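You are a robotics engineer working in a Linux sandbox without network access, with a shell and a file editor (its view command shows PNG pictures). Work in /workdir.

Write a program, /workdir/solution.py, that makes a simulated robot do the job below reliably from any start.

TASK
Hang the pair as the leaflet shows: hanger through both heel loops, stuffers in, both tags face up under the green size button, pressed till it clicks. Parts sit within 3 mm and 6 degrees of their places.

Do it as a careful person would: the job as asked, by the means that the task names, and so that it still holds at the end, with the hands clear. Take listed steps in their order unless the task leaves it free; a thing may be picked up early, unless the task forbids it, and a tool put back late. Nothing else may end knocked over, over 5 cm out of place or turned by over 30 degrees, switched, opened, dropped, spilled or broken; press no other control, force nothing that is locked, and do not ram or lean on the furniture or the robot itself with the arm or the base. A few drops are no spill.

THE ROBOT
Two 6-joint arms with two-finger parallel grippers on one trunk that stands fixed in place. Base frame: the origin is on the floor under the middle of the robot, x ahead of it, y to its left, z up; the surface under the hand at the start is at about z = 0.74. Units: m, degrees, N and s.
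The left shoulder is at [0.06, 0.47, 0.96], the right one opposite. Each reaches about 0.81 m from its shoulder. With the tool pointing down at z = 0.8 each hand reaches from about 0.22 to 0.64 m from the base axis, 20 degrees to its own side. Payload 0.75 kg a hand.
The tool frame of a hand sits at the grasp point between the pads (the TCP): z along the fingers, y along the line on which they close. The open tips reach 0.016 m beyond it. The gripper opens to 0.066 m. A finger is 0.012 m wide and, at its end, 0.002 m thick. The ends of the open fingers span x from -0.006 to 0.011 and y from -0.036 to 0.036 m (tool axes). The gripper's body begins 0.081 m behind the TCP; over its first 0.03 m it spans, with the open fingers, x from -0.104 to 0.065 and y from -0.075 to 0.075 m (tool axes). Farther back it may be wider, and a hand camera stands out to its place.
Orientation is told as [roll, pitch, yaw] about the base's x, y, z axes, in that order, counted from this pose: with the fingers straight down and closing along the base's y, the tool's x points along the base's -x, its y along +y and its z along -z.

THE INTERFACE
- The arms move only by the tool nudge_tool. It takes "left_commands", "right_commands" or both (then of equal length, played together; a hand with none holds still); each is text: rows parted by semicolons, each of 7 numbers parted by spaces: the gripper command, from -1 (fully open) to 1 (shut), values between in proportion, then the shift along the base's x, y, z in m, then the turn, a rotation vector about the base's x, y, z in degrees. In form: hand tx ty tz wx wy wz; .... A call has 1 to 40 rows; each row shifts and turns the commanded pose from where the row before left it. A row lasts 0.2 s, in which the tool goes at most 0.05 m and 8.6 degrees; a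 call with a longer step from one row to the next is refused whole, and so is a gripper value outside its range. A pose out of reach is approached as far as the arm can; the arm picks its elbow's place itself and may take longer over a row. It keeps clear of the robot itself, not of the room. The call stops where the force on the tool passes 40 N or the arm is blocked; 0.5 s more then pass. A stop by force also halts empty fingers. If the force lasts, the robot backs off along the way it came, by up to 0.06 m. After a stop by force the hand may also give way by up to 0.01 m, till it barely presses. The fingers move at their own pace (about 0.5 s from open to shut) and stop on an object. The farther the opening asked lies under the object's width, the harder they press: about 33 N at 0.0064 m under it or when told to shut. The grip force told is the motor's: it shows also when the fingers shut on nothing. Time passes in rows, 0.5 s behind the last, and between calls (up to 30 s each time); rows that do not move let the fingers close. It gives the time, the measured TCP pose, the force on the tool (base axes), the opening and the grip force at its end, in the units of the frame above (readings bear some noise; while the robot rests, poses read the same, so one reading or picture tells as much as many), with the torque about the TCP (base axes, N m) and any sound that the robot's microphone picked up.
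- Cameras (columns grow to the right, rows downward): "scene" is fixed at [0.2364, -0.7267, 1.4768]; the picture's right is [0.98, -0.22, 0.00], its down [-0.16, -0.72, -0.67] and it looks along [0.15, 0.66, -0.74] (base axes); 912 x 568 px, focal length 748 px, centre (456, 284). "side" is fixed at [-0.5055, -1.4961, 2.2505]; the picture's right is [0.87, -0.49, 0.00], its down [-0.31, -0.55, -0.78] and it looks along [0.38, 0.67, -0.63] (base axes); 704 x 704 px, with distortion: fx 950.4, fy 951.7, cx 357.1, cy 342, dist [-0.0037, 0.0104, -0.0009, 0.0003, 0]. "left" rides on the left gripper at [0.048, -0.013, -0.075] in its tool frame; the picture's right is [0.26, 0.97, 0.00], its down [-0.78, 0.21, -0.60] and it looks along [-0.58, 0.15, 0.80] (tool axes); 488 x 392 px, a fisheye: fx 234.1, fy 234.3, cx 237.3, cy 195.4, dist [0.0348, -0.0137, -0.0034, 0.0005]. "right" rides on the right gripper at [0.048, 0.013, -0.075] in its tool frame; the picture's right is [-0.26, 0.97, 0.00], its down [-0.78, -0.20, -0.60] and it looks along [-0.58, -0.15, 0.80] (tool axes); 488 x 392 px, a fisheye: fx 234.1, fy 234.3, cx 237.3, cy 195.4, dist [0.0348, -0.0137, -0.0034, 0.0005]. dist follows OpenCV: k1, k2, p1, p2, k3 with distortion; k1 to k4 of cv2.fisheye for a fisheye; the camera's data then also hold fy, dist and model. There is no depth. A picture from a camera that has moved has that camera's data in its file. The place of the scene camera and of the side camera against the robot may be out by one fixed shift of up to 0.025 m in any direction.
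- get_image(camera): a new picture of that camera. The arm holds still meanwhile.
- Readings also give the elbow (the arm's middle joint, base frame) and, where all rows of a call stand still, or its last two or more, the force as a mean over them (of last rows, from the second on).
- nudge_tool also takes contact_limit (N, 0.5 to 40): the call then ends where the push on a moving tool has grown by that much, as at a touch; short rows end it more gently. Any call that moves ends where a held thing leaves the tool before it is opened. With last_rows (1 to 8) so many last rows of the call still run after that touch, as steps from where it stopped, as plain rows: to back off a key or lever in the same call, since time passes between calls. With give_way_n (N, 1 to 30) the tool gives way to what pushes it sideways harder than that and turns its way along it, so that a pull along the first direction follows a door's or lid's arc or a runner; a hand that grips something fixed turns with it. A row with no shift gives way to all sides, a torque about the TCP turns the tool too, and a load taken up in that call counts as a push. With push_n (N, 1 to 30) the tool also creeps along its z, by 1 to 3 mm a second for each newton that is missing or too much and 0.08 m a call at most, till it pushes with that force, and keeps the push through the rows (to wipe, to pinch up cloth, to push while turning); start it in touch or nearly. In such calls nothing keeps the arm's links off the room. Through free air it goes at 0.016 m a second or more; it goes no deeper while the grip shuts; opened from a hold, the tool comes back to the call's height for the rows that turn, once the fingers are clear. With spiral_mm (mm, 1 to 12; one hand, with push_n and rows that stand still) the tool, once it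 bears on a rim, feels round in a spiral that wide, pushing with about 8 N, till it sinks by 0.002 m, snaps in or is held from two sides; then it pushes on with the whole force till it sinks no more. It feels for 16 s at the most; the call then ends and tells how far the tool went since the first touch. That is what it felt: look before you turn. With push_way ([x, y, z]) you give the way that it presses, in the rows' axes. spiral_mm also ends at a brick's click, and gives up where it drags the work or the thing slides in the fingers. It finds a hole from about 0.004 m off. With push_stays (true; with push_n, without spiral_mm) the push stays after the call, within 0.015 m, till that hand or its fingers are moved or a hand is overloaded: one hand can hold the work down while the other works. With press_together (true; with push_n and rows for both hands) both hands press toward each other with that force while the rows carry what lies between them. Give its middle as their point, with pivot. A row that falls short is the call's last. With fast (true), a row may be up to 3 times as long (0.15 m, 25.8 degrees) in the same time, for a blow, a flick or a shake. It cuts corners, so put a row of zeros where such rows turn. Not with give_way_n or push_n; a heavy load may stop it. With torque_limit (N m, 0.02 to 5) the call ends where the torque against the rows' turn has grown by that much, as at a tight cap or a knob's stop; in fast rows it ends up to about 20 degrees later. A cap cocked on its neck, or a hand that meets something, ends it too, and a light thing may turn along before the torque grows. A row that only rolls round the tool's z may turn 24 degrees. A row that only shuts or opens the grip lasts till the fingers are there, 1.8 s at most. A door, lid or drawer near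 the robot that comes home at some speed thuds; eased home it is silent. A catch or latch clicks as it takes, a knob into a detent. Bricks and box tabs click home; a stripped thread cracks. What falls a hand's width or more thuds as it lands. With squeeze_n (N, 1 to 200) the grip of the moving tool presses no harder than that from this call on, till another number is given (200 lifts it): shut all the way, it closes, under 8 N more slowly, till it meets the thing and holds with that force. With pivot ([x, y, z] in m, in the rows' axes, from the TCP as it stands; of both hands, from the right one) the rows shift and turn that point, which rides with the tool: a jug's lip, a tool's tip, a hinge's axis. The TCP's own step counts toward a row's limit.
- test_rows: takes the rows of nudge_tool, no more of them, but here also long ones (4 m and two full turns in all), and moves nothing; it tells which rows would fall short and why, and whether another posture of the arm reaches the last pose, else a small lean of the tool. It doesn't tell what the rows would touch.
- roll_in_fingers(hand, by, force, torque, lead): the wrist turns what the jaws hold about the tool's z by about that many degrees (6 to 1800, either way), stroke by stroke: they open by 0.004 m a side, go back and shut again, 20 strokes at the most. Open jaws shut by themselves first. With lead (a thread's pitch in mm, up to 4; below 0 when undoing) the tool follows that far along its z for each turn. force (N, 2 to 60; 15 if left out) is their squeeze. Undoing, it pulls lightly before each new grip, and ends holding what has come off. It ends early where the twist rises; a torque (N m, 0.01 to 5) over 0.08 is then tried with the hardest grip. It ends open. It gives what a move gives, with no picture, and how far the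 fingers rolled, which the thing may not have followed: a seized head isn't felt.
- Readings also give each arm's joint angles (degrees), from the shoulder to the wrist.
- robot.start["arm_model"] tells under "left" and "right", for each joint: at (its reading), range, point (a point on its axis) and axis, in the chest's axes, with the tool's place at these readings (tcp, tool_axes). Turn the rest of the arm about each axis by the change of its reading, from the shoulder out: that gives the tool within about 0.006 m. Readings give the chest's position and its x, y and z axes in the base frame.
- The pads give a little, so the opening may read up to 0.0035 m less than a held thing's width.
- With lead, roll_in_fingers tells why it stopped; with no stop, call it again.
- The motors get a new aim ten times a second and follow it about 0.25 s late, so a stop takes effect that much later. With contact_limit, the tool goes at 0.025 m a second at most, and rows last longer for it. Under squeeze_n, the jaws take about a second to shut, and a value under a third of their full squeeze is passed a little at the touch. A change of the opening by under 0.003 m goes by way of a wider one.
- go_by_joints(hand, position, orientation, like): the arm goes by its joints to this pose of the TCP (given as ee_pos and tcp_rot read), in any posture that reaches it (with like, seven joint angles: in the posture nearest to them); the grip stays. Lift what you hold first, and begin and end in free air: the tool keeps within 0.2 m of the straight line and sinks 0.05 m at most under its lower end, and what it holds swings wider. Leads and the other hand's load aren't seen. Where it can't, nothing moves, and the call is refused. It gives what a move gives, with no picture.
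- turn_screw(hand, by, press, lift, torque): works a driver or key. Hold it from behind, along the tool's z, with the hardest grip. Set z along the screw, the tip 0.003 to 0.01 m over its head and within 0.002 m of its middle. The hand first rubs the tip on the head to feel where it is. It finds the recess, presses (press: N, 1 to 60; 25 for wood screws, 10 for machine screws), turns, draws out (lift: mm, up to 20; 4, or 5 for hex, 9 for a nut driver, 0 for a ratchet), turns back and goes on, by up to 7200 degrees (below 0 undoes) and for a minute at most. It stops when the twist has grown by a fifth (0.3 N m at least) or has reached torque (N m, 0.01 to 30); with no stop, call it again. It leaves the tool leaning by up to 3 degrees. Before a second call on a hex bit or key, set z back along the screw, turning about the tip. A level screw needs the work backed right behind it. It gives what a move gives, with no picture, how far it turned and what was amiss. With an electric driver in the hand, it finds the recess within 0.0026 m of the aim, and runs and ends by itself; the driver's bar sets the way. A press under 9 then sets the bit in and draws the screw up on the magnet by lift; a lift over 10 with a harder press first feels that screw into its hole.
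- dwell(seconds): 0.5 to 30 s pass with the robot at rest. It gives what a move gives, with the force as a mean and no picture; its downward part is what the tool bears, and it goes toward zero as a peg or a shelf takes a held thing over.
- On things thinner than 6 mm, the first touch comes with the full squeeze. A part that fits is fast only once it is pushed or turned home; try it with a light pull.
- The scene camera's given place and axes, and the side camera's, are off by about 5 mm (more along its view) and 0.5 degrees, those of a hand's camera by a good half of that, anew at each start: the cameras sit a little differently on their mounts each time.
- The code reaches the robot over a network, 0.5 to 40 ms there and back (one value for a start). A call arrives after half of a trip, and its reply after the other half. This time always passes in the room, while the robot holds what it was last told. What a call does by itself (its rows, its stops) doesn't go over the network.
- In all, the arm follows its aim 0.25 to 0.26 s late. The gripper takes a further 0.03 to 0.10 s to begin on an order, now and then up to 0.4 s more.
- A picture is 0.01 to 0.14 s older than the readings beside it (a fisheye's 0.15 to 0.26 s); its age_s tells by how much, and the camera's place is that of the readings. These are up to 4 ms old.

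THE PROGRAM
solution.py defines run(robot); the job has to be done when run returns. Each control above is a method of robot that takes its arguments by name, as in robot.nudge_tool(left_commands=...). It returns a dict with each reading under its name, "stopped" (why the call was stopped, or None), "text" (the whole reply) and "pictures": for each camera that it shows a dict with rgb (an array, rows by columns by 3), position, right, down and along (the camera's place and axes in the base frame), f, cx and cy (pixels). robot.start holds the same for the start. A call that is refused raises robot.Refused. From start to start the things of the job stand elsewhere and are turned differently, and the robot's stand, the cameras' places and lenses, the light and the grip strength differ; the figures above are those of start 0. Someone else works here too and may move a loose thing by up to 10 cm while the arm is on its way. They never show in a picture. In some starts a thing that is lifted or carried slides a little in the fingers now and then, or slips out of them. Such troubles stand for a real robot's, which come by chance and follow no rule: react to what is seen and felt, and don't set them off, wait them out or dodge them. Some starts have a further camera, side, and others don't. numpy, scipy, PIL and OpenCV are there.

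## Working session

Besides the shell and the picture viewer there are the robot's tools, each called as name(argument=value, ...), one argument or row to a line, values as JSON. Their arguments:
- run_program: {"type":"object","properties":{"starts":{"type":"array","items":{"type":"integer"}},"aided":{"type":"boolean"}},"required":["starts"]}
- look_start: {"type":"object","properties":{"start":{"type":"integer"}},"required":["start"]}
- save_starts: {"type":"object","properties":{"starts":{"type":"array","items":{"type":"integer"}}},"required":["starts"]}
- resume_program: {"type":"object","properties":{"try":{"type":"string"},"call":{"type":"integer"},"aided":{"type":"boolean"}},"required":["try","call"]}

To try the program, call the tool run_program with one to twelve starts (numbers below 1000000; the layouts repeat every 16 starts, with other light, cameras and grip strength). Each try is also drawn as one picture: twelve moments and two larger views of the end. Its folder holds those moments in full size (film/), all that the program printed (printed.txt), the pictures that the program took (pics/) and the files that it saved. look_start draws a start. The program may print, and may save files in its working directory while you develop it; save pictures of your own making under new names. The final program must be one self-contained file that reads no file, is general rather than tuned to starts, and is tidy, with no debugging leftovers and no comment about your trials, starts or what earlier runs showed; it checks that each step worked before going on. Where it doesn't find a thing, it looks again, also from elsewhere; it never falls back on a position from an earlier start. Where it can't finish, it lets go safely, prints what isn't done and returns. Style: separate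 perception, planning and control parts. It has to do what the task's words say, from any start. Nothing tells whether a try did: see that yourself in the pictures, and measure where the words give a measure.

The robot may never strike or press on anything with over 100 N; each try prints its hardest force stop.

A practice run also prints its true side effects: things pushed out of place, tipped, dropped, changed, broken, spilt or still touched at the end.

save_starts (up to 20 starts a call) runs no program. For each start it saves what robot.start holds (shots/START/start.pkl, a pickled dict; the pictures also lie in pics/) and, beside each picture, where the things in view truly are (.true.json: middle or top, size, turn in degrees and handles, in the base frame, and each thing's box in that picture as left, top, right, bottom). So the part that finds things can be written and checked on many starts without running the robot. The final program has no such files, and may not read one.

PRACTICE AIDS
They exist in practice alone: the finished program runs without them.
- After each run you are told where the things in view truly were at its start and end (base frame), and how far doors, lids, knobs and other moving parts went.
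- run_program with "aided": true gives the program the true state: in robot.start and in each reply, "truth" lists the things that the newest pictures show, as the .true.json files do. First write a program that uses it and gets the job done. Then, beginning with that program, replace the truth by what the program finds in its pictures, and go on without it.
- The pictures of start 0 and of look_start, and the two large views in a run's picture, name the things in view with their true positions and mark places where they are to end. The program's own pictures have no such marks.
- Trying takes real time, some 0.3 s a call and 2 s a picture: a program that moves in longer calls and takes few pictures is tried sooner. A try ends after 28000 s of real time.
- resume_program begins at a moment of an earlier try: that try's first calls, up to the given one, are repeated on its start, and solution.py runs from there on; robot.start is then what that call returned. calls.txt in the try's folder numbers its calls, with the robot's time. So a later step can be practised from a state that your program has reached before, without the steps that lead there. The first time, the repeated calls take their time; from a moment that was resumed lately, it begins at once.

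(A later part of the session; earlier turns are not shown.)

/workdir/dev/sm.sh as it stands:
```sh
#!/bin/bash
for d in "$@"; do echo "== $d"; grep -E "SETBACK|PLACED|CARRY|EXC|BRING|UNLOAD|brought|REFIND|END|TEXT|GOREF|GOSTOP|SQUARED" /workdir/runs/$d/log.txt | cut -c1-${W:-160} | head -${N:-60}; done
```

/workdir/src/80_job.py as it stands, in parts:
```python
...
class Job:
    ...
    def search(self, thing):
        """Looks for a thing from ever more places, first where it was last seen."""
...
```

```bash
cd /workdir; for s in 1013 1015 1023; do N=80 W=135 dev/sm.sh 034_start$s | grep -vE "tag|button|hanger" | sed 's/  */ /g'; done
```

```text
== 034_start1013
 59.0 CARRY right shoe right aside tip [38. 0. 51.] lean 45c roll 0 cost 21.4 from [588. -6. 740.] 29 to [ 385. -320. 740.] -90 cal
 85.6 TEXT stopped in row 6 (right hand): the force on the tool passed its limit at 40 N (the readings are from after the stop); th
 86.3 BRINGFAIL the right arm was stopped: stopped in row 6 (right hand): the force on the tool passed its limit at 40 N (the readin
 109.5 brought right shoe 3.4 mm 0.3 0.6 deg [0.39 0.88 2.57] el 111
 112.8 PLACED right shoe 1.5 mm 0.1 0.6 deg [ 1.6 -0.27 0.03]
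 112.8 CARRY left shoe right aside tip [64. 0. 48.] lean 0b roll 0 cost 12.3 from [ 592. -302. 740.] 174 to [360. -75. 740.] -90 call
 144.7 brought left shoe 2.1 mm 0.2 0.2 deg [-0.61 -0.53 2.17] el 93
 148.1 PLACED left shoe 1.2 mm 0.2 0.2 deg [-0.99 -0.04 -0.49]
 148.1 CARRY left shoe left final tip [40. 0. 55.] lean 35c roll -5 cost 9.2 from [360. -74. 740.] -90 to [502. 40. 740.] -0 call 99
 203.6 brought left shoe 2.5 mm 0.3 0.1 deg [-0.18 0.01 2.58] el 59
 207.4 PLACED left shoe 0.7 mm 0.3 0.1 deg [ 0.77 -0.47 0.03]
 207.4 CARRY right shoe right final tip [48. 0. 48.] lean 30c roll 5 cost 5.4 from [ 386. -321. 740.] -90 to [502. -47. 740.] -1 call
 262.1 brought right shoe 2.6 mm 0.1 0.3 deg [-0.02 1.02 2.74] el 54
 266.2 PLACED right shoe 1.0 mm 0.4 0.3 deg [ 0.51 1.73 -0.56]
 266.2 CARRY stuffer right aside tip [ 0. 0. 52.] lean 5b roll 0 cost 6.3 from [ 439. -131. 740.] -15 to [ 360. -110. 740.] -45 call
 291.8 brought stuffer 4.3 mm 0.2 0.2 deg [-0.88 0.47 4.21] el 88
 294.8 PLACED stuffer 1.3 mm 0.3 0.4 deg [-1.26 0.71 0.16]
 294.8 CARRY stuffer left final tip [ 0. 0. 52.] lean 40c roll 0 cost 6.0 from [ 359. -108. 740.] -45 to [551. 40. 764.] 0 call 197
 338.8 brought stuffer 2.8 mm 0.6 0.9 deg [ 0.06 -0.31 2.75] el 55
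 342.4 PLACED stuffer 1.3 mm 0.5 0.8 deg [-0.84 0.43 -0.41]
 342.4 CARRY stuffer left final tip [ 0. 0. 52.] lean 35b roll 0 cost 7.9 from [550. 40. 763.] -0 to [551. 40. 764.] -0 call 232
 367.6 brought stuffer 3.8 mm 0.5 1.2 deg [ 0.05 -0.6 3.73] el 53
 370.6 PLACED stuffer 1.9 mm 0.7 2.0 deg [ 0.1 -0.71 0.33]
 370.6 CARRY stuffer right final tip [ 0. 0. 52.] lean 35b roll 0 cost 5.0 from [ 446. -194. 740.] 5 to [550. -46. 764.] -1 call 252
 416.1 brought stuffer 5.5 mm 0.3 0.5 deg [0.3 1.5 5.3] el 54
 428.9 brought stuffer 3.8 mm 0.4 0.7 deg [-0.3 0.97 3.62] el 53
 434.4 brought stuffer 5.3 mm 0.4 1.1 deg [-0.51 2.32 4.8 ] el 53
 461.9 brought stuffer 4.5 mm 0.4 0.6 deg [0.76 1.07 4.31] el 56
 464.5 PLACED stuffer 1.4 mm 0.7 0.5 deg [-0.05 -1.34 0.41]
 464.5 CARRY stuffer right final tip [ 0. 0. 52.] lean 45c roll 0 cost 6.8 from [548. -48. 764.] 0 to [549. -47. 764.] -0 call 327
 487.2 brought stuffer 3.5 mm 0.8 1.0 deg [ 0.41 -0.64 3.26] el 64
 492.6 brought stuffer 4.5 mm 0.5 1.2 deg [0.99 0.68 4.45] el 64
 495.4 PLACED stuffer 1.0 mm 0.5 2.4 deg [ 0.89 1.2 -0.03]
 621.4 TEXT None ['heard: snap']
 631.0 SQUARED -0.8
 634.2 CARRY stuffer right final tip [ 0. 0. 52.] lean 35b roll 0 cost 7.0 from [550. -48. 763.] 1 to [549. -47. 764.] 0 call 443
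 662.8 brought stuffer 6.1 mm 0.6 1.1 deg [0.27 0.97 6.06] el 56
 670.2 brought stuffer 2.9 mm 0.0 0.2 deg [-0.84 0.99 2.55] el 55
 671.7 brought stuffer 3.5 mm 0.4 0.5 deg [ 0.39 -0.02 3.54] el 55
 674.6 PLACED stuffer 1.2 mm 0.2 1.7 deg [ 0.85 -0.2 0.34]
 682.0 END cpu 80 pics 166 calls 480 rss ['246020']
== 034_start1015
 67.8 CARRY left shoe right aside tip [64. 0. 48.] lean 0b roll 0 cost 5.7 from [ 430. -209. 740.] -8 to [260. -75. 740.] -67 call 3
 105.4 brought left shoe 0.8 mm 0.0 0.0 deg [0.19 0.53 0.56] el 106
 109.3 PLACED left shoe 0.8 mm 0.1 0.3 deg [0.8 0.06 0.05]
 109.3 CARRY left shoe left final tip [56. 0. 48.] lean 25c roll 0 cost 3.1 from [260. -76. 740.] -67 to [411. 88. 740.] -1 call 60
 139.6 TEXT stopped in row 12 (left hand): the held thing left the tool; the commanded pose is now the measured one []
 140.4 BRINGFAIL the left arm was stopped: stopped in row 12 (left hand): the held thing left the tool; the commanded pose is now the
 141.3 SETBACK left shoe : the left shoe has slipped
 141.3 UNLOAD left shoe
 156.4 CARRY left shoe left final tip [52. 0. 55.] lean 20c roll 0 cost 6.0 from [236. -42. 743.] -63 to [411. 87. 740.] -1 call 95
 203.7 brought left shoe 1.1 mm 0.0 0.4 deg [-0.86 0.13 1.47] el 79
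 207.0 PLACED left shoe 1.1 mm 0.2 0.2 deg [-0.96 -0.22 -0.37]
 207.0 CARRY right shoe left final tip [40. 0. 55.] lean 30c roll 0 cost 9.4 from [489. 25. 740.] -64 to [410. 1. 740.] -1 call 131
 253.6 brought right shoe 3.3 mm 0.3 0.0 deg [ 0.68 -2.03 2.82] el 61
 263.0 brought right shoe 2.7 mm 0.3 0.4 deg [0.33 0.84 2.5 ] el 62
 267.1 PLACED right shoe 1.2 mm 0.1 0.1 deg [ 1.04 0.48 -0.06]
 267.1 CARRY stuffer left final tip [ 0. 0. 52.] lean 20c roll 0 cost 1.4 from [318. -61. 740.] 111 to [456. 87. 764.] 180 call 173
 299.7 brought stuffer 2.9 mm 0.1 0.2 deg [0.25 0.14 2.85] el 77
 302.7 PLACED stuffer 0.5 mm 0.0 1.2 deg [0.29 0.29 0.08]
 302.7 CARRY stuffer right final tip [ 0. 0. 52.] lean 35b roll 0 cost 4.0 from [ 385. -317. 740.] 47 to [456. 0. 764.] 179 call 20
 346.0 brought stuffer 3.5 mm 0.3 0.4 deg [ 0.18 -0.21 3.45] el 60
 349.1 PLACED stuffer 4.3 mm 0.4 0.1 deg [-3.77 1.9 0.44]
 349.1 CARRY stuffer right final tip [ 0. 0. 52.] lean 35b roll 0 cost 5.2 from [460. -3. 764.] 179 to [456. 1. 764.] 179 call 232
 365.3 brought stuffer 4.3 mm 0.1 0.9 deg [-0.23 -0.66 4.29] el 64
 368.1 PLACED stuffer 1.0 mm 0.2 0.6 deg [-0.48 -0.47 0.35]
 462.3 TEXT None ['heard: snap']
 468.4 SQUARED 0.2
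 477.7 END cpu 60 pics 128 calls 332 rss ['260644']
== 034_start1023
 114.0 CARRY left shoe right aside tip [64. 0. 48.] lean 0b roll 0 cost 14.2 from [ 387. -447. 740.] -19 to [ 410. -355. 740.] -67 c
 147.7 brought left shoe 2.4 mm 0.1 0.9 deg [-0. 0.46 1.99] el 114
 151.2 PLACED left shoe 1.0 mm 0.3 0.2 deg [-0.58 0.39 -0.03]
 151.2 CARRY left shoe right final tip [38. 0. 51.] lean 30b roll -5 cost 12.3 from [ 410. -355. 740.] -67 to [495. -12. 740.] -0 cal
 207.5 brought left shoe 2.7 mm 0.2 0.3 deg [-0.16 -0.42 3.01] el 59
 212.1 PLACED left shoe 0.7 mm 0.4 0.1 deg [ 0.12 -1.27 -0.02]
 212.1 CARRY right shoe right final tip [64. 0. 48.] lean 21b roll -5 cost 4.6 from [ 548. -181. 740.] -79 to [495. -97. 740.] -0 cal
 265.3 brought right shoe 3.6 mm 0.1 0.2 deg [-0.06 2.23 2.96] el 58
 271.4 brought right shoe 1.1 mm 0.1 0.1 deg [-0.26 -0.16 1. ] el 59
 276.6 PLACED right shoe 0.6 mm 0.8 0.3 deg [ 0.54 -1.49 -0.74]
 276.6 CARRY stuffer right final tip [ 0. 0. 52.] lean 31b roll -8 cost 7.6 from [ 439. -229. 740.] 51 to [541. -13. 763.] 0 call 184
 297.9 SETBACK stuffer : the hand's camera does not make out the stuffer
 303.6 CARRY stuffer right final tip [ 0. 0. 52.] lean 40c roll 0 cost 6.9 from [ 437. -231. 740.] 56 to [541. -13. 763.] 0 call 199
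 344.3 SETBACK stuffer : the grip on the stuffer is amiss
 346.4 CARRY stuffer right final tip [ 0. 0. 52.] lean 31b roll -8 cost 9.6 from [ 437. -215. 738.] 56 to [540. -13. 763.] 0 call 236
 360.1 SETBACK stuffer : the hand's camera does not make out the stuffer
 365.0 CARRY stuffer right final tip [ 0. 0. 52.] lean 31b roll -8 cost 7.6 from [ 434. -218. 740.] 148 to [540. -12. 763.] -180 call
 405.9 brought stuffer 3.4 mm 0.3 0.7 deg [ 0.65 -0.11 3.26] el 51
 410.1 PLACED stuffer 1.2 mm 0.6 1.9 deg [ 0.73 -0.05 0.08]
 410.1 CARRY stuffer right final tip [ 0. 0. 52.] lean 20b roll 0 cost 2.9 from [ 413. -159. 740.] 29 to [540. -97. 763.] 1 call 277
 456.3 brought stuffer 5.4 mm 0.3 0.9 deg [0.4 1. 5.34] el 56
 469.3 brought stuffer 3.5 mm 0.1 0.5 deg [1.78 0.2 3.18] el 56
 474.9 brought stuffer 5.3 mm 0.0 0.8 deg [ 2.8 -1.63 4.51] el 56
 485.1 brought stuffer 6.4 mm 0.1 0.3 deg [0.32 0.76 6.38] el 55
 488.3 PLACED stuffer 1.3 mm 0.3 0.8 deg [0.2 0.82 0.27]
 488.3 CARRY right shoe right final tip [48. 0. 48.] lean 21c roll 5 cost 3.8 from [490. -97. 740.] 0 to [494. -97. 740.] -0 call 342
 525.4 brought right shoe 1.5 mm 0.1 0.1 deg [-0.09 -0.75 1.37] el 61
 530.3 PLACED right shoe 0.5 mm 0.0 0.2 deg [ 0.26 -0.28 -0.11]
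 594.1 BRINGFAIL the left hand does not get to its place
 728.9 TEXT None ['heard: snap']
 738.6 SQUARED -0.8
 748.4 END cpu 88 pics 183 calls 536 rss ['245904']
```

```bash
cd /workdir/dev; cat > /tmp/q.py <<'EOF'
import glob,re,numpy as np
np.set_printoptions(precision=2,suppress=True,linewidth=200)
G={}
for f in sorted(glob.glob('/workdir/runs/03[1-4]_*/log.txt')):
    cur=None
    for l in open(f):
        m=re.search(r'CARRY (.*) (left|right) (final|aside) tip .* lean (\d+)([bc]).* from \[.* (\d+)\.\] .* to',l)
        if m: cur=dict(name=m[1].split()[-1],p=int(m[4])*(1 if m[5]=='b' else -1),z=int(m[6]),v=[])
        m=re.search(r'in hand \[(.*)\] \[(.*)\]',l)
        if m and cur: cur['v'].append([float(x) for x in (m[1]+' '+m[2]).split()])
        if 'PLACED' in l and cur and cur['v']:
            k=cur['name']
            if k=='stuffer': k+=(' inshoe' if cur['z']>750 else '')+(' endon' if 17<cur['p']<42 else ' side')
            G.setdefault(k,[]).append((cur['v'][0],cur['v'][-1])); cur=None
for k,v in sorted(G.items()):
    v=np.array(v); rs=lambda a:1.48*np.median(abs(a),0)
    print('%-22s n %3d first rms'%(k,len(v)),rs(v[:,0]),'change',rs(v[:,1]-v[:,0]),'90%',np.percentile(abs(v[:,1]-v[:,0]),90,axis=0)[[0,2,4]])
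EOF
python /tmp/q.py
```

```text
button                 n  41 first rms [0.49 0.19 0.73 0.37 0.4  0.46] change [0.19 0.16 0.38 0.44 0.98 0.47] 90% [0.38 0.95 1.23]
hanger                 n  45 first rms [0.7  0.18 0.68 0.25 0.56 0.33] change [0.16 0.15 0.16 0.21 0.28 0.15] 90% [0.35 0.82 0.85]
shoe                   n  95 first rms [0.65 0.3  0.52 0.52 0.46 0.34] change [0.24 0.27 0.38 0.46 0.52 0.36] 90% [0.86 1.29 2.63]
stuffer endon          n  29 first rms [0.43 0.33 0.61 0.34 0.37 0.61] change [0.28 0.16 0.61 0.56 0.46 0.56] 90% [0.43 0.75 0.65]
stuffer inshoe endon   n   8 first rms [0.44 0.39 0.54 0.13 0.56 0.41] change [0.24 0.21 0.26 0.99 0.21 0.36] 90% [0.78 0.48 3.97]
stuffer inshoe side    n  16 first rms [1.16 0.27 0.72 0.47 0.7  0.41] change [0.19 0.16 0.41 0.26 0.3  0.24] 90% [1.05 2.69 2.59]
stuffer side           n  59 first rms [0.62 0.16 0.73 0.34 0.47 0.52] change [0.18 0.15 0.31 0.22 0.38 0.27] 90% [0.43 0.86 0.6 ]
tag                    n  73 first rms [0.61 0.24 0.59 0.3  0.44 0.24] change [0.18 0.18 0.3  0.37 0.19 0.27] 90% [0.35 0.63 2.5 ]
```

```bash
cd /workdir && wc -l src/*.py && cat src/60_plan.py
```

```text
   136 src/00_head.py
    90 src/10_arm.py
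   132 src/20_mesh.py
   197 src/25_parts.py
   336 src/30_camera.py
   202 src/40_belief.py
   167 src/45_detect.py
   321 src/50_eyes.py
   640 src/60_plan.py
   187 src/70_control.py
   440 src/80_job.py
  2848 total
# ======================================================================================
# Planning: room for the hand
# ======================================================================================

FINGER_POINTS = FINGERS[1].surface(3.5 * MM)
HAND_POINTS = HAND.surface(10 * MM)


def finger_points(gap):
    """Points all over both fingers, in the tool frame."""
    one = FINGER_POINTS + (0, gap / 2, 0)
    return np.vstack([one, one * (1, -1, 1)])


class Obstacles:
    """A height map of bodies, given as (kind, pose), and of a scene's unknown things and the
    deck; grown by a few margins."""

    MARGINS = np.array([0, 2, 4, 8, 14, 22]) * MM

    def __init__(self, bodies, scene=None):
        heights = height_map(bodies)
        if scene:
            others = scene.table.heights()
            others[SEARCH_GRID.centres(0)[:, 0].reshape(others.shape) < DECK_EDGE] = DECK_TOP
            heights = np.maximum(heights, cv2.resize(np.float32(np.where(others > TABLE_Z, others, 0)),
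                                                     FINE_GRID.shape[::-1], interpolation=cv2.INTER_NEAREST))
        self.layers = []
        for margin in self.MARGINS:
            disc = cv2.getStructuringElement(cv2.MORPH_ELLIPSE, (2 * round(margin / FINE_GRID.cell) + 1,) * 2)
            self.layers.append(cv2.dilate(heights, disc) + margin)

    def room(self, poses, points):
        """For a body's points at each of these poses: the widest margin that they keep from the obstacles,
        negative if none, and their height over the table.  It goes by portions, to spare memory."""
        rows, columns = np.float32(poses.reshape(-1, 4, 4)[:, :3]), np.float32(np.c_[points, np.ones(len(points))].T)
        rooms, heights = [], []
        for portion in np.array_split(rows, 1 + len(rows) * len(points) // 30000):
            clouds = (portion @ columns).swapaxes(1, 2)
            (x, y), z = FINE_GRID.index(clouds), clouds[..., 2]
            cells = x * FINE_GRID.shape[1] + y
            rooms.append(sum(np.all(z > layer.take(cells), axis=1) for layer in self.layers))
            heights.append(z.min(axis=1, initial=np.inf) - TABLE_Z)
        return (np.r_[-MM, self.MARGINS][np.concatenate(rooms)].reshape(poses.shape[:-2]),
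                np.concatenate(heights).reshape(poses.shape[:-2]))

    def priced(self, room, prices):
        """The price of each room, from those of touching and of each margin."""
        return np.array(prices)[np.searchsorted(self.MARGINS, room + 1e-9)]

    def passage_cost(self, poses, points):
        """What the tightness of a move of a body's points through these poses costs.  It is infinite if
        they touch something, other than in getting out of a tight start."""
        room, height = self.room(poses, points)
        room = np.minimum(room, height + 5 * MM)
        costs = self.priced(room, (np.inf, 30, 16, 8, 3, 1, 0))
        costs[:min(len(costs) // 4, np.argmax(room >= 0))] = 60
        return costs.max() + 0.15 * costs.sum()

    def hand_cost(self, poses, gap):
        """What the tightness of a hand at these poses costs; infinite where it would touch."""
        fingers = finger_points(gap)
        body, shanks, tips = (self.room(poses, points) for points in
                              (HAND_POINTS, fingers[fingers[:, 2] <= 0], fingers[fingers[:, 2] > 0]))
        prices = [(np.inf, np.inf, 14, 5, 1.5, 0.2, 0), (np.inf, 14, 4, 1.5, 0.3, 0, 0), (np.inf, 3, 1, 0.4, 0.1, 0, 0)]
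        total = sum(map(self.priced, (np.minimum(*body), shanks[0], tips[0]), prices))
        return np.where(np.minimum(shanks[1], tips[1]) > -1.5 * MM, total, np.inf)


def standing_bodies(scene, without=()):
    """The things that stand about; a lost one counts where it was last seen."""
    return [(thing.kind, thing.pose) for thing in scene.things if not thing.held and thing not in without]


# ======================================================================================
# Planning: paths, as joint readings for each row of a call
# ======================================================================================

def eased(twist, step):
    """Shares of a move, slow at both ends, in rows of about that length at most."""
    length = max(np.linalg.norm(twist[:3]) / step, np.linalg.norm(twist[3:]) / min(7 * DEG, 10 * step))
    even = np.linspace(0, 1, max(2, math.ceil(1.3 * length + 1)))[1:]
    return even - 0.5 * np.sin(2 * math.pi * even) / (2 * math.pi)


def straight_path(tool, start, end, step):
    twist = twist_between(start, end)
    return tool.readings_for(np.array([twisted(start, share * twist) for share in eased(twist, step)]))


def paced(tool, course, step):
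    """Rows along a finely sampled course of readings, slow at both ends."""
    poses = np.array([tool.pose_at(row) for row in course])
    twists = np.array([twist_between(a, b) for a, b in zip(poses, poses[1:])])
    shifts, turns = np.linalg.norm(twists.reshape(-1, 2, 3), axis=2).T
    run = np.r_[0, np.cumsum(np.maximum(shifts, turns * step / (7 * DEG)) + 1e-9)]
    marks = run[-1] * eased(np.r_[run[-1], np.zeros(5)], step)
    return np.array([np.interp(marks, run, joint) for joint in course.T]).T


def headroom(tool, pose):
    """How far the hand can go straight up from a pose."""
    heights = np.arange(0.005, 0.36, 0.005)
    blocked = joint_room(tool.readings_for(np.array([raised(pose, height) for height in heights]))) < -3 * DEG
    return 0.005 * np.argmax(np.r_[blocked, True])


def crossing(tool, start, end, bow, roll_timing):
    """The readings of a swing with all joints turning evenly, but for the wrist's roll, which may
    come early or late.  Its middle is bowed outward and upward by so much."""
    first, last = tool.readings_for(start), tool.readings_for(end)
    shares = np.linspace(0, 1, 8 + int(np.abs(last - first).sum() / (3 * DEG)))
    course = first + np.outer(shares, last - first)
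    course[:, 5] = np.interp(shares, roll_timing, (first[5], last[5]))
    poses = np.array([tool.pose_at(row) for row in course])
    outward = np.c_[np.cos(course[:, 0]), np.sin(course[:, 0]), 0 * shares]
    poses[:, :3, 3] += np.minimum(1, 1.3 * np.sin(math.pi * shares))[:, None] * (bow[0] * outward + bow[1] * UP)
    return tool.readings_for(poses), poses


def free_path(scene, tool, end, step=0.03):
    """Straight up, across and straight down to a pose, by the way that is best for being short and low,
    for keeping the elbow bent and the hand and its load clear; None if every way touches something."""
    obstacles, load = Obstacles(standing_bodies(scene), scene), scene.load_of(tool)
    carried = [apply(load.local, load.kind.hull)] if load else []
    points = np.vstack([HAND_POINTS, finger_points(tool.gap)[::3], *carried])
    ends = np.array([tool.pose, end])
    levels = ends[:, 2, 3].min() + np.arange(0, 0.3, 0.025)
    lifts = np.unique(np.clip(levels[:, None] - ends[:, 2, 3], 0, [headroom(tool, pose) for pose in ends]), axis=0)
    bows = itertools.product((0, -0.05, -0.1, -0.16, 0.05), (0, 0.05, 0.11))
    ways = [(8 * lift.max() + 9 * np.abs(bow).sum() + 0.8 * (timing != (0, 1)), lift, bow, timing)
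            for lift, bow, timing in itertools.product(lifts, bows, ((0, 1), (0, 0.45), (0.55, 1)))]
    least, best, bend = np.inf, None, min(45 * DEG, *tool.readings_for(ends)[:, 2])
    for cost, lift, bow, timing in sorted(ways, key=lambda way: way[0]):
        if cost >= least:
            break
        course, poses = crossing(tool, *map(raised, ends, lift), bow, timing)
        if joint_room(course).min() >= min(-4 * DEG, joint_room(course[[0, -1]]).min() - DEG):
            cost += obstacles.passage_cost(poses, points) + 0.4 * max(0, bend - course[:, 2].min()) / DEG
            least, best = min((least, best), (cost, (course, poses)), key=lambda option: option[0])
    if best is None:
        return None
    course, poses = best
    up, down = (straight_path(tool, a, b, 0.7 * step)[:None if np.abs(a - b).max() > MM else 0]
                for a, b in ((ends[0], poses[0]), (poses[-1], end)))
    return np.vstack([up, paced(tool, course, step), down])


def parking_pose(tool):
    """Folded over the deck, out of the other arm's way and of the cameras' sight."""
    return tool.pose_at(np.array([-80 * tool.linkage.side, -25, 122, 0, 83, 0]) * DEG)


def lookout_pose(tool, spot, height=0.2):
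    """A pose from which the hand's camera sees a spot of the table, or None."""
    away = spot[:2] - tool.linkage.shoulder[:2]
    heading = math.atan2(away[1], away[0])
    for pitch, back in itertools.product((0, -15, -30), (0.05, 0.1, 0.15, 0.2, 0.25)):
        pose = frame((*(spot[:2] - back * unit(away)), TABLE_Z + height),
                     rot_z(heading) @ rot_y(pitch * DEG) @ TOOL_DOWN)
        if joint_room(tool.readings_for(pose)) > 5 * DEG and back >= -0.004 * pitch:
            return pose
    return None


# ======================================================================================
# Planning: grasps
# ======================================================================================

@dataclass
class Grasp:
    """The tool's pose in a part's frame, the part's width there, how wide to open for it, and
    whether the fingertips must bear on what the part lies on."""
    pose: np.ndarray
    width: float
    opening: float
    cost: float
    on_surface: bool = False


def pinch(x, z, heading, pitch, roll, width, spare, cost=0.0):
    """A grasp with the middle of the fingertips at (x, 0, z) in the part's frame; in millimetres
    and degrees.  A negative pitch leans the hand toward its camera."""
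    turn = rot_z(heading * DEG) @ rot_x(roll * DEG) @ rot_y(pitch * DEG) @ TOOL_DOWN
    pose = frame(np.array([x, 0, z]) * MM - turn @ FINGERTIP, turn)
    return Grasp(pose, width * MM, min(FULL_GAP, (width + 2 * spare) * MM),
                 cost + (pitch / 25) ** 2 + (roll / 6) ** 2)


def shows_point(grasp, point):
    """Whether a point of the part (millimetres) lies within the hand camera's picture."""
    seen = apply(inverse(grasp.pose), np.array(point) * MM) - (0.048, 0, -0.075)
    return -77 * DEG < math.atan2(seen[0], seen[2]) < 2 * DEG


def sine(degrees):
    return abs(math.sin(degrees * DEG))


def hanger_grasps():
    """On the stud."""
    return [pinch(-28.1, 7 + 4 * sine(pitch), heading, pitch, 0, 6.8, 7, 0.5 * sine(heading) ** 2)
            for heading in range(0, 360, 15) for pitch in range(-45, 41, 5)]


def toppled_grasps(middle, foot, widths):
    """From the side and from the foot of a part, by its width for each heading."""
    return [replace(pinch(0, middle if abs(pitch) < 110 else foot, heading, pitch, 0, width, 5), cost=12)
            for heading, width in widths for pitch in (-145, -135, -125, -105, -90, -75, 75, 90, 105, 125, 135)]


def button_grasps():
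    return ([pinch(0, 6 + 3 * sine(pitch), heading, pitch, 0, 18.6, 7)
             for heading in range(0, 360, 15) for pitch in range(-55, 46, 5)]
            + [pinch(0, 9.5, heading, pitch, 0, 18.6, 4, 2) for heading in range(0, 360, 5) for pitch in (-55, -50, 45)]
            + toppled_grasps(8, 6.5, [(heading, 18.6) for heading in range(0, 360, 15)]))


def stuffer_grasps():
    widths = [(0, 30.8), (90, 39.6), (180, 30.8), (270, 39.6)]
    return [pinch(0, 52, heading, pitch, roll, width, 5, 0.5 * bool(heading % 180)) for heading, width in widths
            for pitch in range(-55, 46, 5) for roll in (-8, 0, 8)] + toppled_grasps(32, 12, widths)


def shoe_grasps():
    """Across the collar, square or at a slant, clear of the strap and best with the heel loop in sight."""
    grasps = [pinch(x, z, heading, pitch, roll, 58, 8, (64 - x) / 20 + (z - 48) / 5)
              for x, z in ((48, 48), (56, 48), (64, 48), (40, 55), (52, 55))
              for heading in (0, 180) for pitch in range(-60, 36, 5) for roll in range(-15, 16, 5)]
    grasps += [pinch(x, z, slant + 90 - 90 * flip, -flip * pitch, flip * math.copysign(roll, slant), 58, 8,
                     (64 - x) / 20 + (z - 48) / 5 + (slant / 13) ** 2)
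               for x, z in ((38, 51), (42, 55)) for slant in (-22, -12, 12, 22) for flip in (1, -1)
               for pitch in range(20, 46, 5) for roll in (0, 5, 10, 15)]
    for grasp in grasps:
        grasp.cost += 0 if shows_point(grasp, (0, 0, 72)) else 2.5
    return [grasp for grasp in grasps if apply(grasp.pose, [0, 0, -0.015])[0] < 0.071]


def tag_grasps():
    """Across the tail where it overhangs; for a fallen tag also farther up, lengthwise, or flat on a surface."""
    pitches = range(-45, 41, 5)
    grasps = [pinch(x, -3 - 20 * sine(roll), heading, pitch, roll, 40, 4, abs(roll) / 4 - (x + 36) / 15)
              for x in (-36, -41) for heading in (0, 180) for pitch in pitches for roll in (-8, -4, 0, 4, 8)]
    grasps += [pinch(x, -2, heading, pitch, 0, 40, 4, 8)
               for x in (-22, -8) for heading in (0, 180) for pitch in pitches]
    grasps += [pinch(-19.85, -1.5, heading, pitch, 0, 58.1, 4, 10) for heading in (90, 270) for pitch in pitches]
    return grasps + [replace(pinch(x, 1.8 + 5 * sine(pitch), heading, pitch, 0, 40, 4, 5 + abs(pitch) / 4),
                             on_surface=True)
                     for x in (-36, -24) for heading in (0, 180) for pitch in range(-20, 21, 5)]


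GRASPS = {HANGER: hanger_grasps(), STUFFER: stuffer_grasps(), BUTTON: button_grasps(),
          **dict.fromkeys(SHOES, shoe_grasps()), **dict.fromkeys(TAGS, tag_grasps())}


def reach_cost(tool, poses):
    """What nearness to the joints' limits costs at these tool poses; infinite beyond them.
    A nearly straight elbow makes the hand unsteady."""
    readings = tool.readings_for(poses)
    room, bend = joint_room(readings), readings[..., 2] - JOINT_LOW[2]
    cost = 3 * np.maximum(1 - room / (14 * DEG), 0) ** 2 + 7 * np.maximum(1 - bend / (50 * DEG), 0) ** 2
    return np.where(room > 0, cost, np.inf)


def standing_cost(tool, kind, poses, obstacles, wanted=True):
    """For each (wanted) grasp of a kind, the cost of holding the part at the worst of these poses."""
    grasps = GRASPS[kind]
    hands = np.array(poses)[:, None] @ np.array([grasp.pose for grasp in grasps])
    lifted = hands.copy()
    lifted[..., 2, 3] += 0.03
    cost = np.where(wanted, np.maximum(reach_cost(tool, hands), reach_cost(tool, lifted)).max(axis=0), np.inf)
    openings = np.array([grasp.opening for grasp in grasps])
    for opening in np.unique(openings):
        chosen = np.isfinite(cost) & (openings == opening)
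        if chosen.any():
            cost[chosen] += obstacles.hand_cost(hands[:, chosen], opening).max(axis=0)
    return cost


def own_cost(kind):
    return np.array([grasp.cost for grasp in GRASPS[kind]])
< truncated lines 295-387 >
...G), self.on_jig, np.array(self.approach) * MM)

    def seat(self):
        """The place on the part that it rests on."""
        return Goal(self.base.thing, inverse(self.base.on_jig) @ self.on_jig, np.array(self.approach) * MM)

    def goal(self, scene):
        """The place as it follows from where the base truly lies.  The tags keep square to the jig though the
        hanger has play on its pins.  A stuffer makes up for some of what its shoe is off: lengthwise by its
        place, sideways by the wall that it comes to lean on."""
        planned = self.planned_goal(scene)
        if self.base is None:
            return planned
        seat = self.seat()
        off = twist_between(seat.local, inverse(seat.base.pose) @ planned.pose)
        shift = np.clip(off * (0.5, 2, 0, 0, 0, 0), -MM, MM) if self.kind is STUFFER else off * (0, 0, 0, 0, 0, 1)
        return replace(seat, local=twisted(seat.local, shift))


def leaflet_steps():
    def from_above(*heights):
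        return [(0, 0, height) for height in heights]

    hanger = Step(HANGER, place(0, 0, 70), None, from_above(36, 14))
    shoes = [Step(kind, place(18.3, 42.7 * side, 0), None,
                  [(2, 30 * side, 82), (2, 30 * side, 30), (2, 29 * side, 1), (2, 14 * side, 1), (2, 0, 1)])
             for kind, side in zip(SHOES, (1, -1))]
    on_insole = frame(np.array([46.2, 0, 23.3]) * MM, rot_y(1.6 * DEG))
    stuffers = [Step(STUFFER, shoe.on_jig @ on_insole, shoe, [(1, -side, 76), (1, -side, 56), (0.7, 0, 10)])
                for shoe, side in zip(shoes, (1, -1))]
    return [hanger, *shoes, *stuffers,
            Step(KRAFT_TAG, place(-28.1, 0, 74, -90), hanger, from_above(38, 20)),
            Step(BARCODE_TAG, place(-28.1, 0, 75, 90), hanger, from_above(38, 19)),
            Step(BUTTON, place(-28.1, 0, 76), hanger, from_above(36, 17))]


@dataclass
class Carry:
    """One pick and place."""
    thing: Thing
    tool: Tool
    grasp: Grasp
    goal: Goal
    cost: float


class Planner:
    """Chooses the next carry toward a step, minding the steps still to come."""

    EASY, RELAY = 7.0, 4.0

    def __init__(self, scene, steps):
        self.scene, self.steps = scene, steps
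        self.failures = []

    def take_stock(self):
        """Notes for each step which part, if any, lies at or about its place.  A shoe counts only
        while the hanger sits on its pins."""
        for step in self.steps:
            step.thing = None
            is_ready = step.base.thing if step.base else step.kind is HANGER or self.steps[0].is_within(self.scene, 4)
            for thing in self.scene.all(step.kind) if is_ready else ():
                goal = step.goal(self.scene)
                if thing.found and not thing.held and np.linalg.norm((inverse(goal.pose) @ thing.pose)[:3, 3]) < 0.016:
                    step.thing = thing
                    thing.attach(goal.base)

    def candidates(self, step):
        """The things that could serve for a step."""
        if step.thing:
            return [step.thing]
        return [thing for thing in self.scene.all(step.kind) if all(other.thing is not thing for other in self.steps)]

    def is_loose(self, thing):
        return not thing.held and thing.kind is not JIG and all(step.thing is not thing for step in self.steps)

    def loose_things(self):
        return [thing for thing in self.scene.things if thing.found and thing.kind in GRASPS and self.is_loose(thing)]

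    def open_steps(self):
        return [step for step in self.steps if step.thing is None]

    def zones(self, steps):
        return [(step.kind, pose) for step in steps for pose in step.planned_goal(self.scene).track()]

    def obstacles(self, without, extra=()):
        without = without + [rider for thing in without if thing for rider in self.scene.riders(thing)]
        return Obstacles(standing_bodies(self.scene, without) + list(extra), self.scene)

    def obstacles_at(self, step):
        """What will stand about when the time of that step has come."""
        earlier = [other for other in self.steps[:self.steps.index(step)] if other.thing is None]
        return self.obstacles(self.loose_things() + [step.thing],
                              [(other.kind, other.planned_goal(self.scene).pose) for other in earlier])

    def distrust(self, thing, tool):
        """For each grasp, a cost for being like those with which this hand failed on the thing."""
        turns = np.array([grasp.pose[:3, :3] for grasp in GRASPS[thing.kind]])
        return sum(2.5 * (np.sum(turns * failure.grasp.pose[:3, :3], axis=(1, 2)) > 1 + 2 * math.cos(18 * DEG))
                   for failure in self.failures if failure.thing is thing and failure.tool is tool)

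    def direct(self, thing, start, goal, obstacles, goal_obstacles):
        """The cheapest way for one hand to take a part from a pose to a goal, or None."""
        best, kind = None, thing.kind
        for tool in self.scene.tools.values():
            picking = picking_cost(tool, kind, start, obstacles) + self.distrust(thing, tool)
            for variant in goal.variants(kind):
                wanted = picking < (best.cost if best else np.inf)
                costs = picking + standing_cost(tool, kind, variant.track(), goal_obstacles, wanted)
                index = np.argmin(costs)
                cost = costs[index] + 0.1 * abs(wrap(yaw_of(variant.pose) - yaw_of(start)))
                if cost < (best.cost if best else np.inf):
                    best = Carry(thing, tool, GRASPS[kind][index], variant, cost)
        return best

    def free_places(self, thing, obstacles, stance=np.eye(4), period=None):
        """Poses where a part can wait, a tag on a pedestal; and a cost for lying near other things."""
        scene, kind = self.scene, thing.kind
        if kind in TAGS:
            middle = flat(*kind.mesh.centre[:2])
            poses = np.array([scene.one(REST).pose @ ON_REST[tag] @ middle @ place(0, 0, 0, turn) @ inverse(middle)
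                              for tag in TAGS for turn in range(0, 360, 15)])
            poses = poses[obstacles.room(poses, kind.hull + 4.3 * MM * UP)[0] >= 4 * MM]
            return poses, np.zeros(len(poses))
        taken = (obstacles.layers[0][::2, ::2] > 0) | ~scene.table.support()
        distances = cv2.distanceTransform(np.uint8(~taken), cv2.DIST_L2, 5) * SEARCH_GRID.cell
        turns = np.arange(0, (period or kind.period) - 1e-9, 22.5 * DEG)
        poses = np.array([flat(x, y, TABLE_Z, yaw) for x in np.arange(0.26, 0.66, 0.025)
                          for y in np.arange(-0.6, 0.6, 0.035) for yaw in turns])
        points = apply(stance, kind.hull)
        points = np.vstack([level(cv2.convexHull(np.float32(points[:, :2]))[:, 0], 0), points[::25]])
        room = np.array([distances[SEARCH_GRID.index(apply(pose, points))].min() for pose in poses])
        return poses[room > 0.015] @ stance, 200 * np.maximum(0.032 - room[room > 0.015], 0)

    def best_leg(self, thing, places, bounds, onward):
        """The carry to one of these places that is cheapest with the onward cost of it and its index, or
        None.  The places are tried in the order of these lower bounds."""
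        best, obstacles = None, self.obstacles([thing])
        for rank, index in enumerate(np.argsort(bounds)[:60]):
            if bounds[index] >= (best.cost - 0.5 if best else np.inf) or best and rank > 20:
                break
            leg = self.direct(thing, thing.pose, Goal(None, places[index]), obstacles, obstacles)
            cost = leg.cost + onward(leg, index) if leg else np.inf
            best = replace(leg, cost=cost) if cost < (best.cost if best else np.inf) else best
        return best

    def stand_up(self, thing):
        """The carry that sets a toppled part upright on a free place; else on its side on one from
        which it can be stood up; else None."""
        kind, tools, now = thing.kind, self.scene.tools.values(), self.obstacles([thing])
        from_above = np.where([grasp.pose[2, 2] < -0.5 for grasp in GRASPS[kind]], 0, np.inf)
        picking = {tool: picking_cost(tool, kind, thing.pose, now) for tool in tools}
        meanwhile = self.obstacles([thing], self.zones(self.open_steps()))

        def onward(leg, index):
            return extra[index] + np.min([picking_cost(tool, kind, leg.goal.pose, now) + from_above for tool in tools])

        for stance, _ in kind.stances():
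            places, extra = self.free_places(thing, meanwhile, stance, math.tau)
            extra += np.linalg.norm(places[:, :3, 3] - thing.middle, axis=1)
            bounds = (extra + np.min([reach_estimate(tool, kind, places, picking[tool]) for tool in tools], 0)
                      + np.min([reach_estimate(tool, kind, places, own_cost(kind) + from_above) for tool in tools], 0))
            leg = self.best_leg(thing, places, bounds, onward)
            if leg:
                return leg
        return None

    def relay(self, thing, step, waits):
        """The first leg of the cheapest way to a step's place by a free place, or None.  If the other
        hand goes on from there, it may set the part down once more for a better grasp.  A thing that
        waits keeps out of the way of the steps before its own."""
        if thing.has_toppled:
            return self.stand_up(thing)
        kind, start, goal = thing.kind, thing.pose, step.planned_goal(self.scene)
        now, then = self.obstacles([thing]), self.obstacles_at(step)
        meanwhile = self.obstacles([thing], self.zones(self.open_steps())) if waits else now
        later = meanwhile if waits else then
        places, extra = self.free_places(thing, meanwhile)
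        extra += sum(np.linalg.norm(places[:, :2, 3] - end[:2, 3], axis=1) for end in (start, goal.pose))
        tools, own = list(self.scene.tools.values()), own_cost(kind)
        placing = [[own + standing_cost(tool, kind, variant.track(), then) for variant in goal.variants(kind)[:2]]
                   for tool in tools]
        regrasping = {tool: self.RELAY + 2 + np.min(costs) for tool, costs in zip(tools, placing)}
        other = dict(zip(tools, tools[::-1]))

        def estimate(tool, costs):
            return reach_estimate(tool, kind, places, costs)

        def onward(leg, index):
            last, partner = self.direct(thing, leg.goal.pose, goal, later, then), other[leg.tool]
            by_regrasping = picking_cost(partner, kind, leg.goal.pose, later).min() + regrasping[partner]
            return extra[index] + min(last.cost if last else np.inf, by_regrasping)

        second = np.min([estimate(tool, costs) for tool, variants in zip(tools, placing) for costs in variants], 0)
        bounds = extra + np.min([estimate(tool, picking_cost(tool, kind, start, now))
                                 + np.minimum(second, estimate(other[tool], own) + regrasping[other[tool]])
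                                 for tool in tools], 0)
        return self.best_leg(thing, places, bounds, onward)

    def placing_cost(self, thing, poses):
        """What it costs to bring a held thing to each of these poses, as it sits in the fingers."""
        hands = np.array(poses) @ inverse(thing.local)
        return reach_cost(thing.parent, hands) + self.obstacles([]).hand_cost(hands, thing.parent.gap + 0.01)

    def resting_place(self, thing):
        """The handiest free place for putting down a held thing, or None."""
        places, costs = self.free_places(thing, self.obstacles([]))
        costs += (reach_cost(thing.parent, places @ inverse(thing.local))
                  + 5 * np.linalg.norm(places[:, :3, 3] - thing.pose[:3, 3], axis=1))
        places, costs = (array[np.argsort(costs)[:60]] for array in (places, costs))
        costs = costs + self.placing_cost(thing, places) if len(places) else costs
        return Goal(None, places[np.argmin(costs)]) if np.isfinite(costs).any() else None

    def ease_of_picking(self, thing, obstacles):
        return min(picking_cost(tool, thing.kind, thing.pose, obstacles).min() for tool in self.scene.tools.values())

    def crowding(self, thing):
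        """The loose neighbour that lies on a thing or makes it hard to pick up, if there is one."""
        cost = self.ease_of_picking(thing, self.obstacles([thing]))
        tops = cv2.erode(height_map([(thing.kind, thing.pose)]), np.ones((3, 3)))
        for other in self.loose_things():
            if other is not thing and np.linalg.norm(other.middle - thing.middle) < 0.2:
                points = apply(other.pose, other.kind.hull)
                under = tops[FINE_GRID.index(points)]
                if np.sum((under > 0) & (points[:, 2] > under)) > 5:
                    return other
                if cost > self.EASY and self.ease_of_picking(thing, self.obstacles([thing, other])) < cost - 6:
                    return other
        return None

    def in_the_way(self, thing, step):
        """A loose thing that lies where the step's part must go, or that it would hem in."""
        goal = step.planned_goal(self.scene)
        zone, margin = Obstacles(self.zones([step])), (14 if step.kind in SHOES else 4) * MM
        for other in self.loose_things():
            if other in [thing] + self.scene.riders(thing) or np.linalg.norm(goal.offset(other)) > 0.3:
                continue
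            is_high = apply(other.pose, other.kind.hull)[:, 2] > goal.pose[2, 3] - 0.01
            if zone.room(other.pose, other.kind.hull[is_high])[0] < margin:
                return other
            hemmed = self.ease_of_picking(other, self.obstacles([other, thing], [(step.kind, goal.pose)]))
            if hemmed > self.EASY and hemmed > self.ease_of_picking(other, self.obstacles([other, thing])) + 6:
                return other
        return None

    def put_aside(self, thing, depth=2):
        """The carry that takes a thing, or first what hems it in, out of the way."""
        neighbour = depth and self.crowding(thing)
        carry = neighbour and self.put_aside(neighbour, depth - 1)
        return carry or self.relay(thing, [step for step in self.open_steps() if step.kind is thing.kind][-1], True)

    def next_carry(self, step, things):
        """The next carry toward a step with one of these things; None if there is no way."""
        options = []
        for thing in things:
            obstacles = self.obstacles([thing])
            carry = self.direct(thing, thing.pose, step.goal(self.scene), obstacles, obstacles)
            options.append((carry.cost if carry else np.inf, thing, carry))
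        cost, thing, carry = min(options, key=lambda option: option[0])
        blocker = self.in_the_way(thing, step) or not step.thing and self.crowding(thing)
        aside = blocker and self.put_aside(blocker)
        if aside or cost < self.EASY or step.thing and carry:
            return aside or carry
        relay = self.relay(thing, step, False)
        return relay if relay and (thing.has_toppled or relay.cost + self.RELAY < cost) else carry
```

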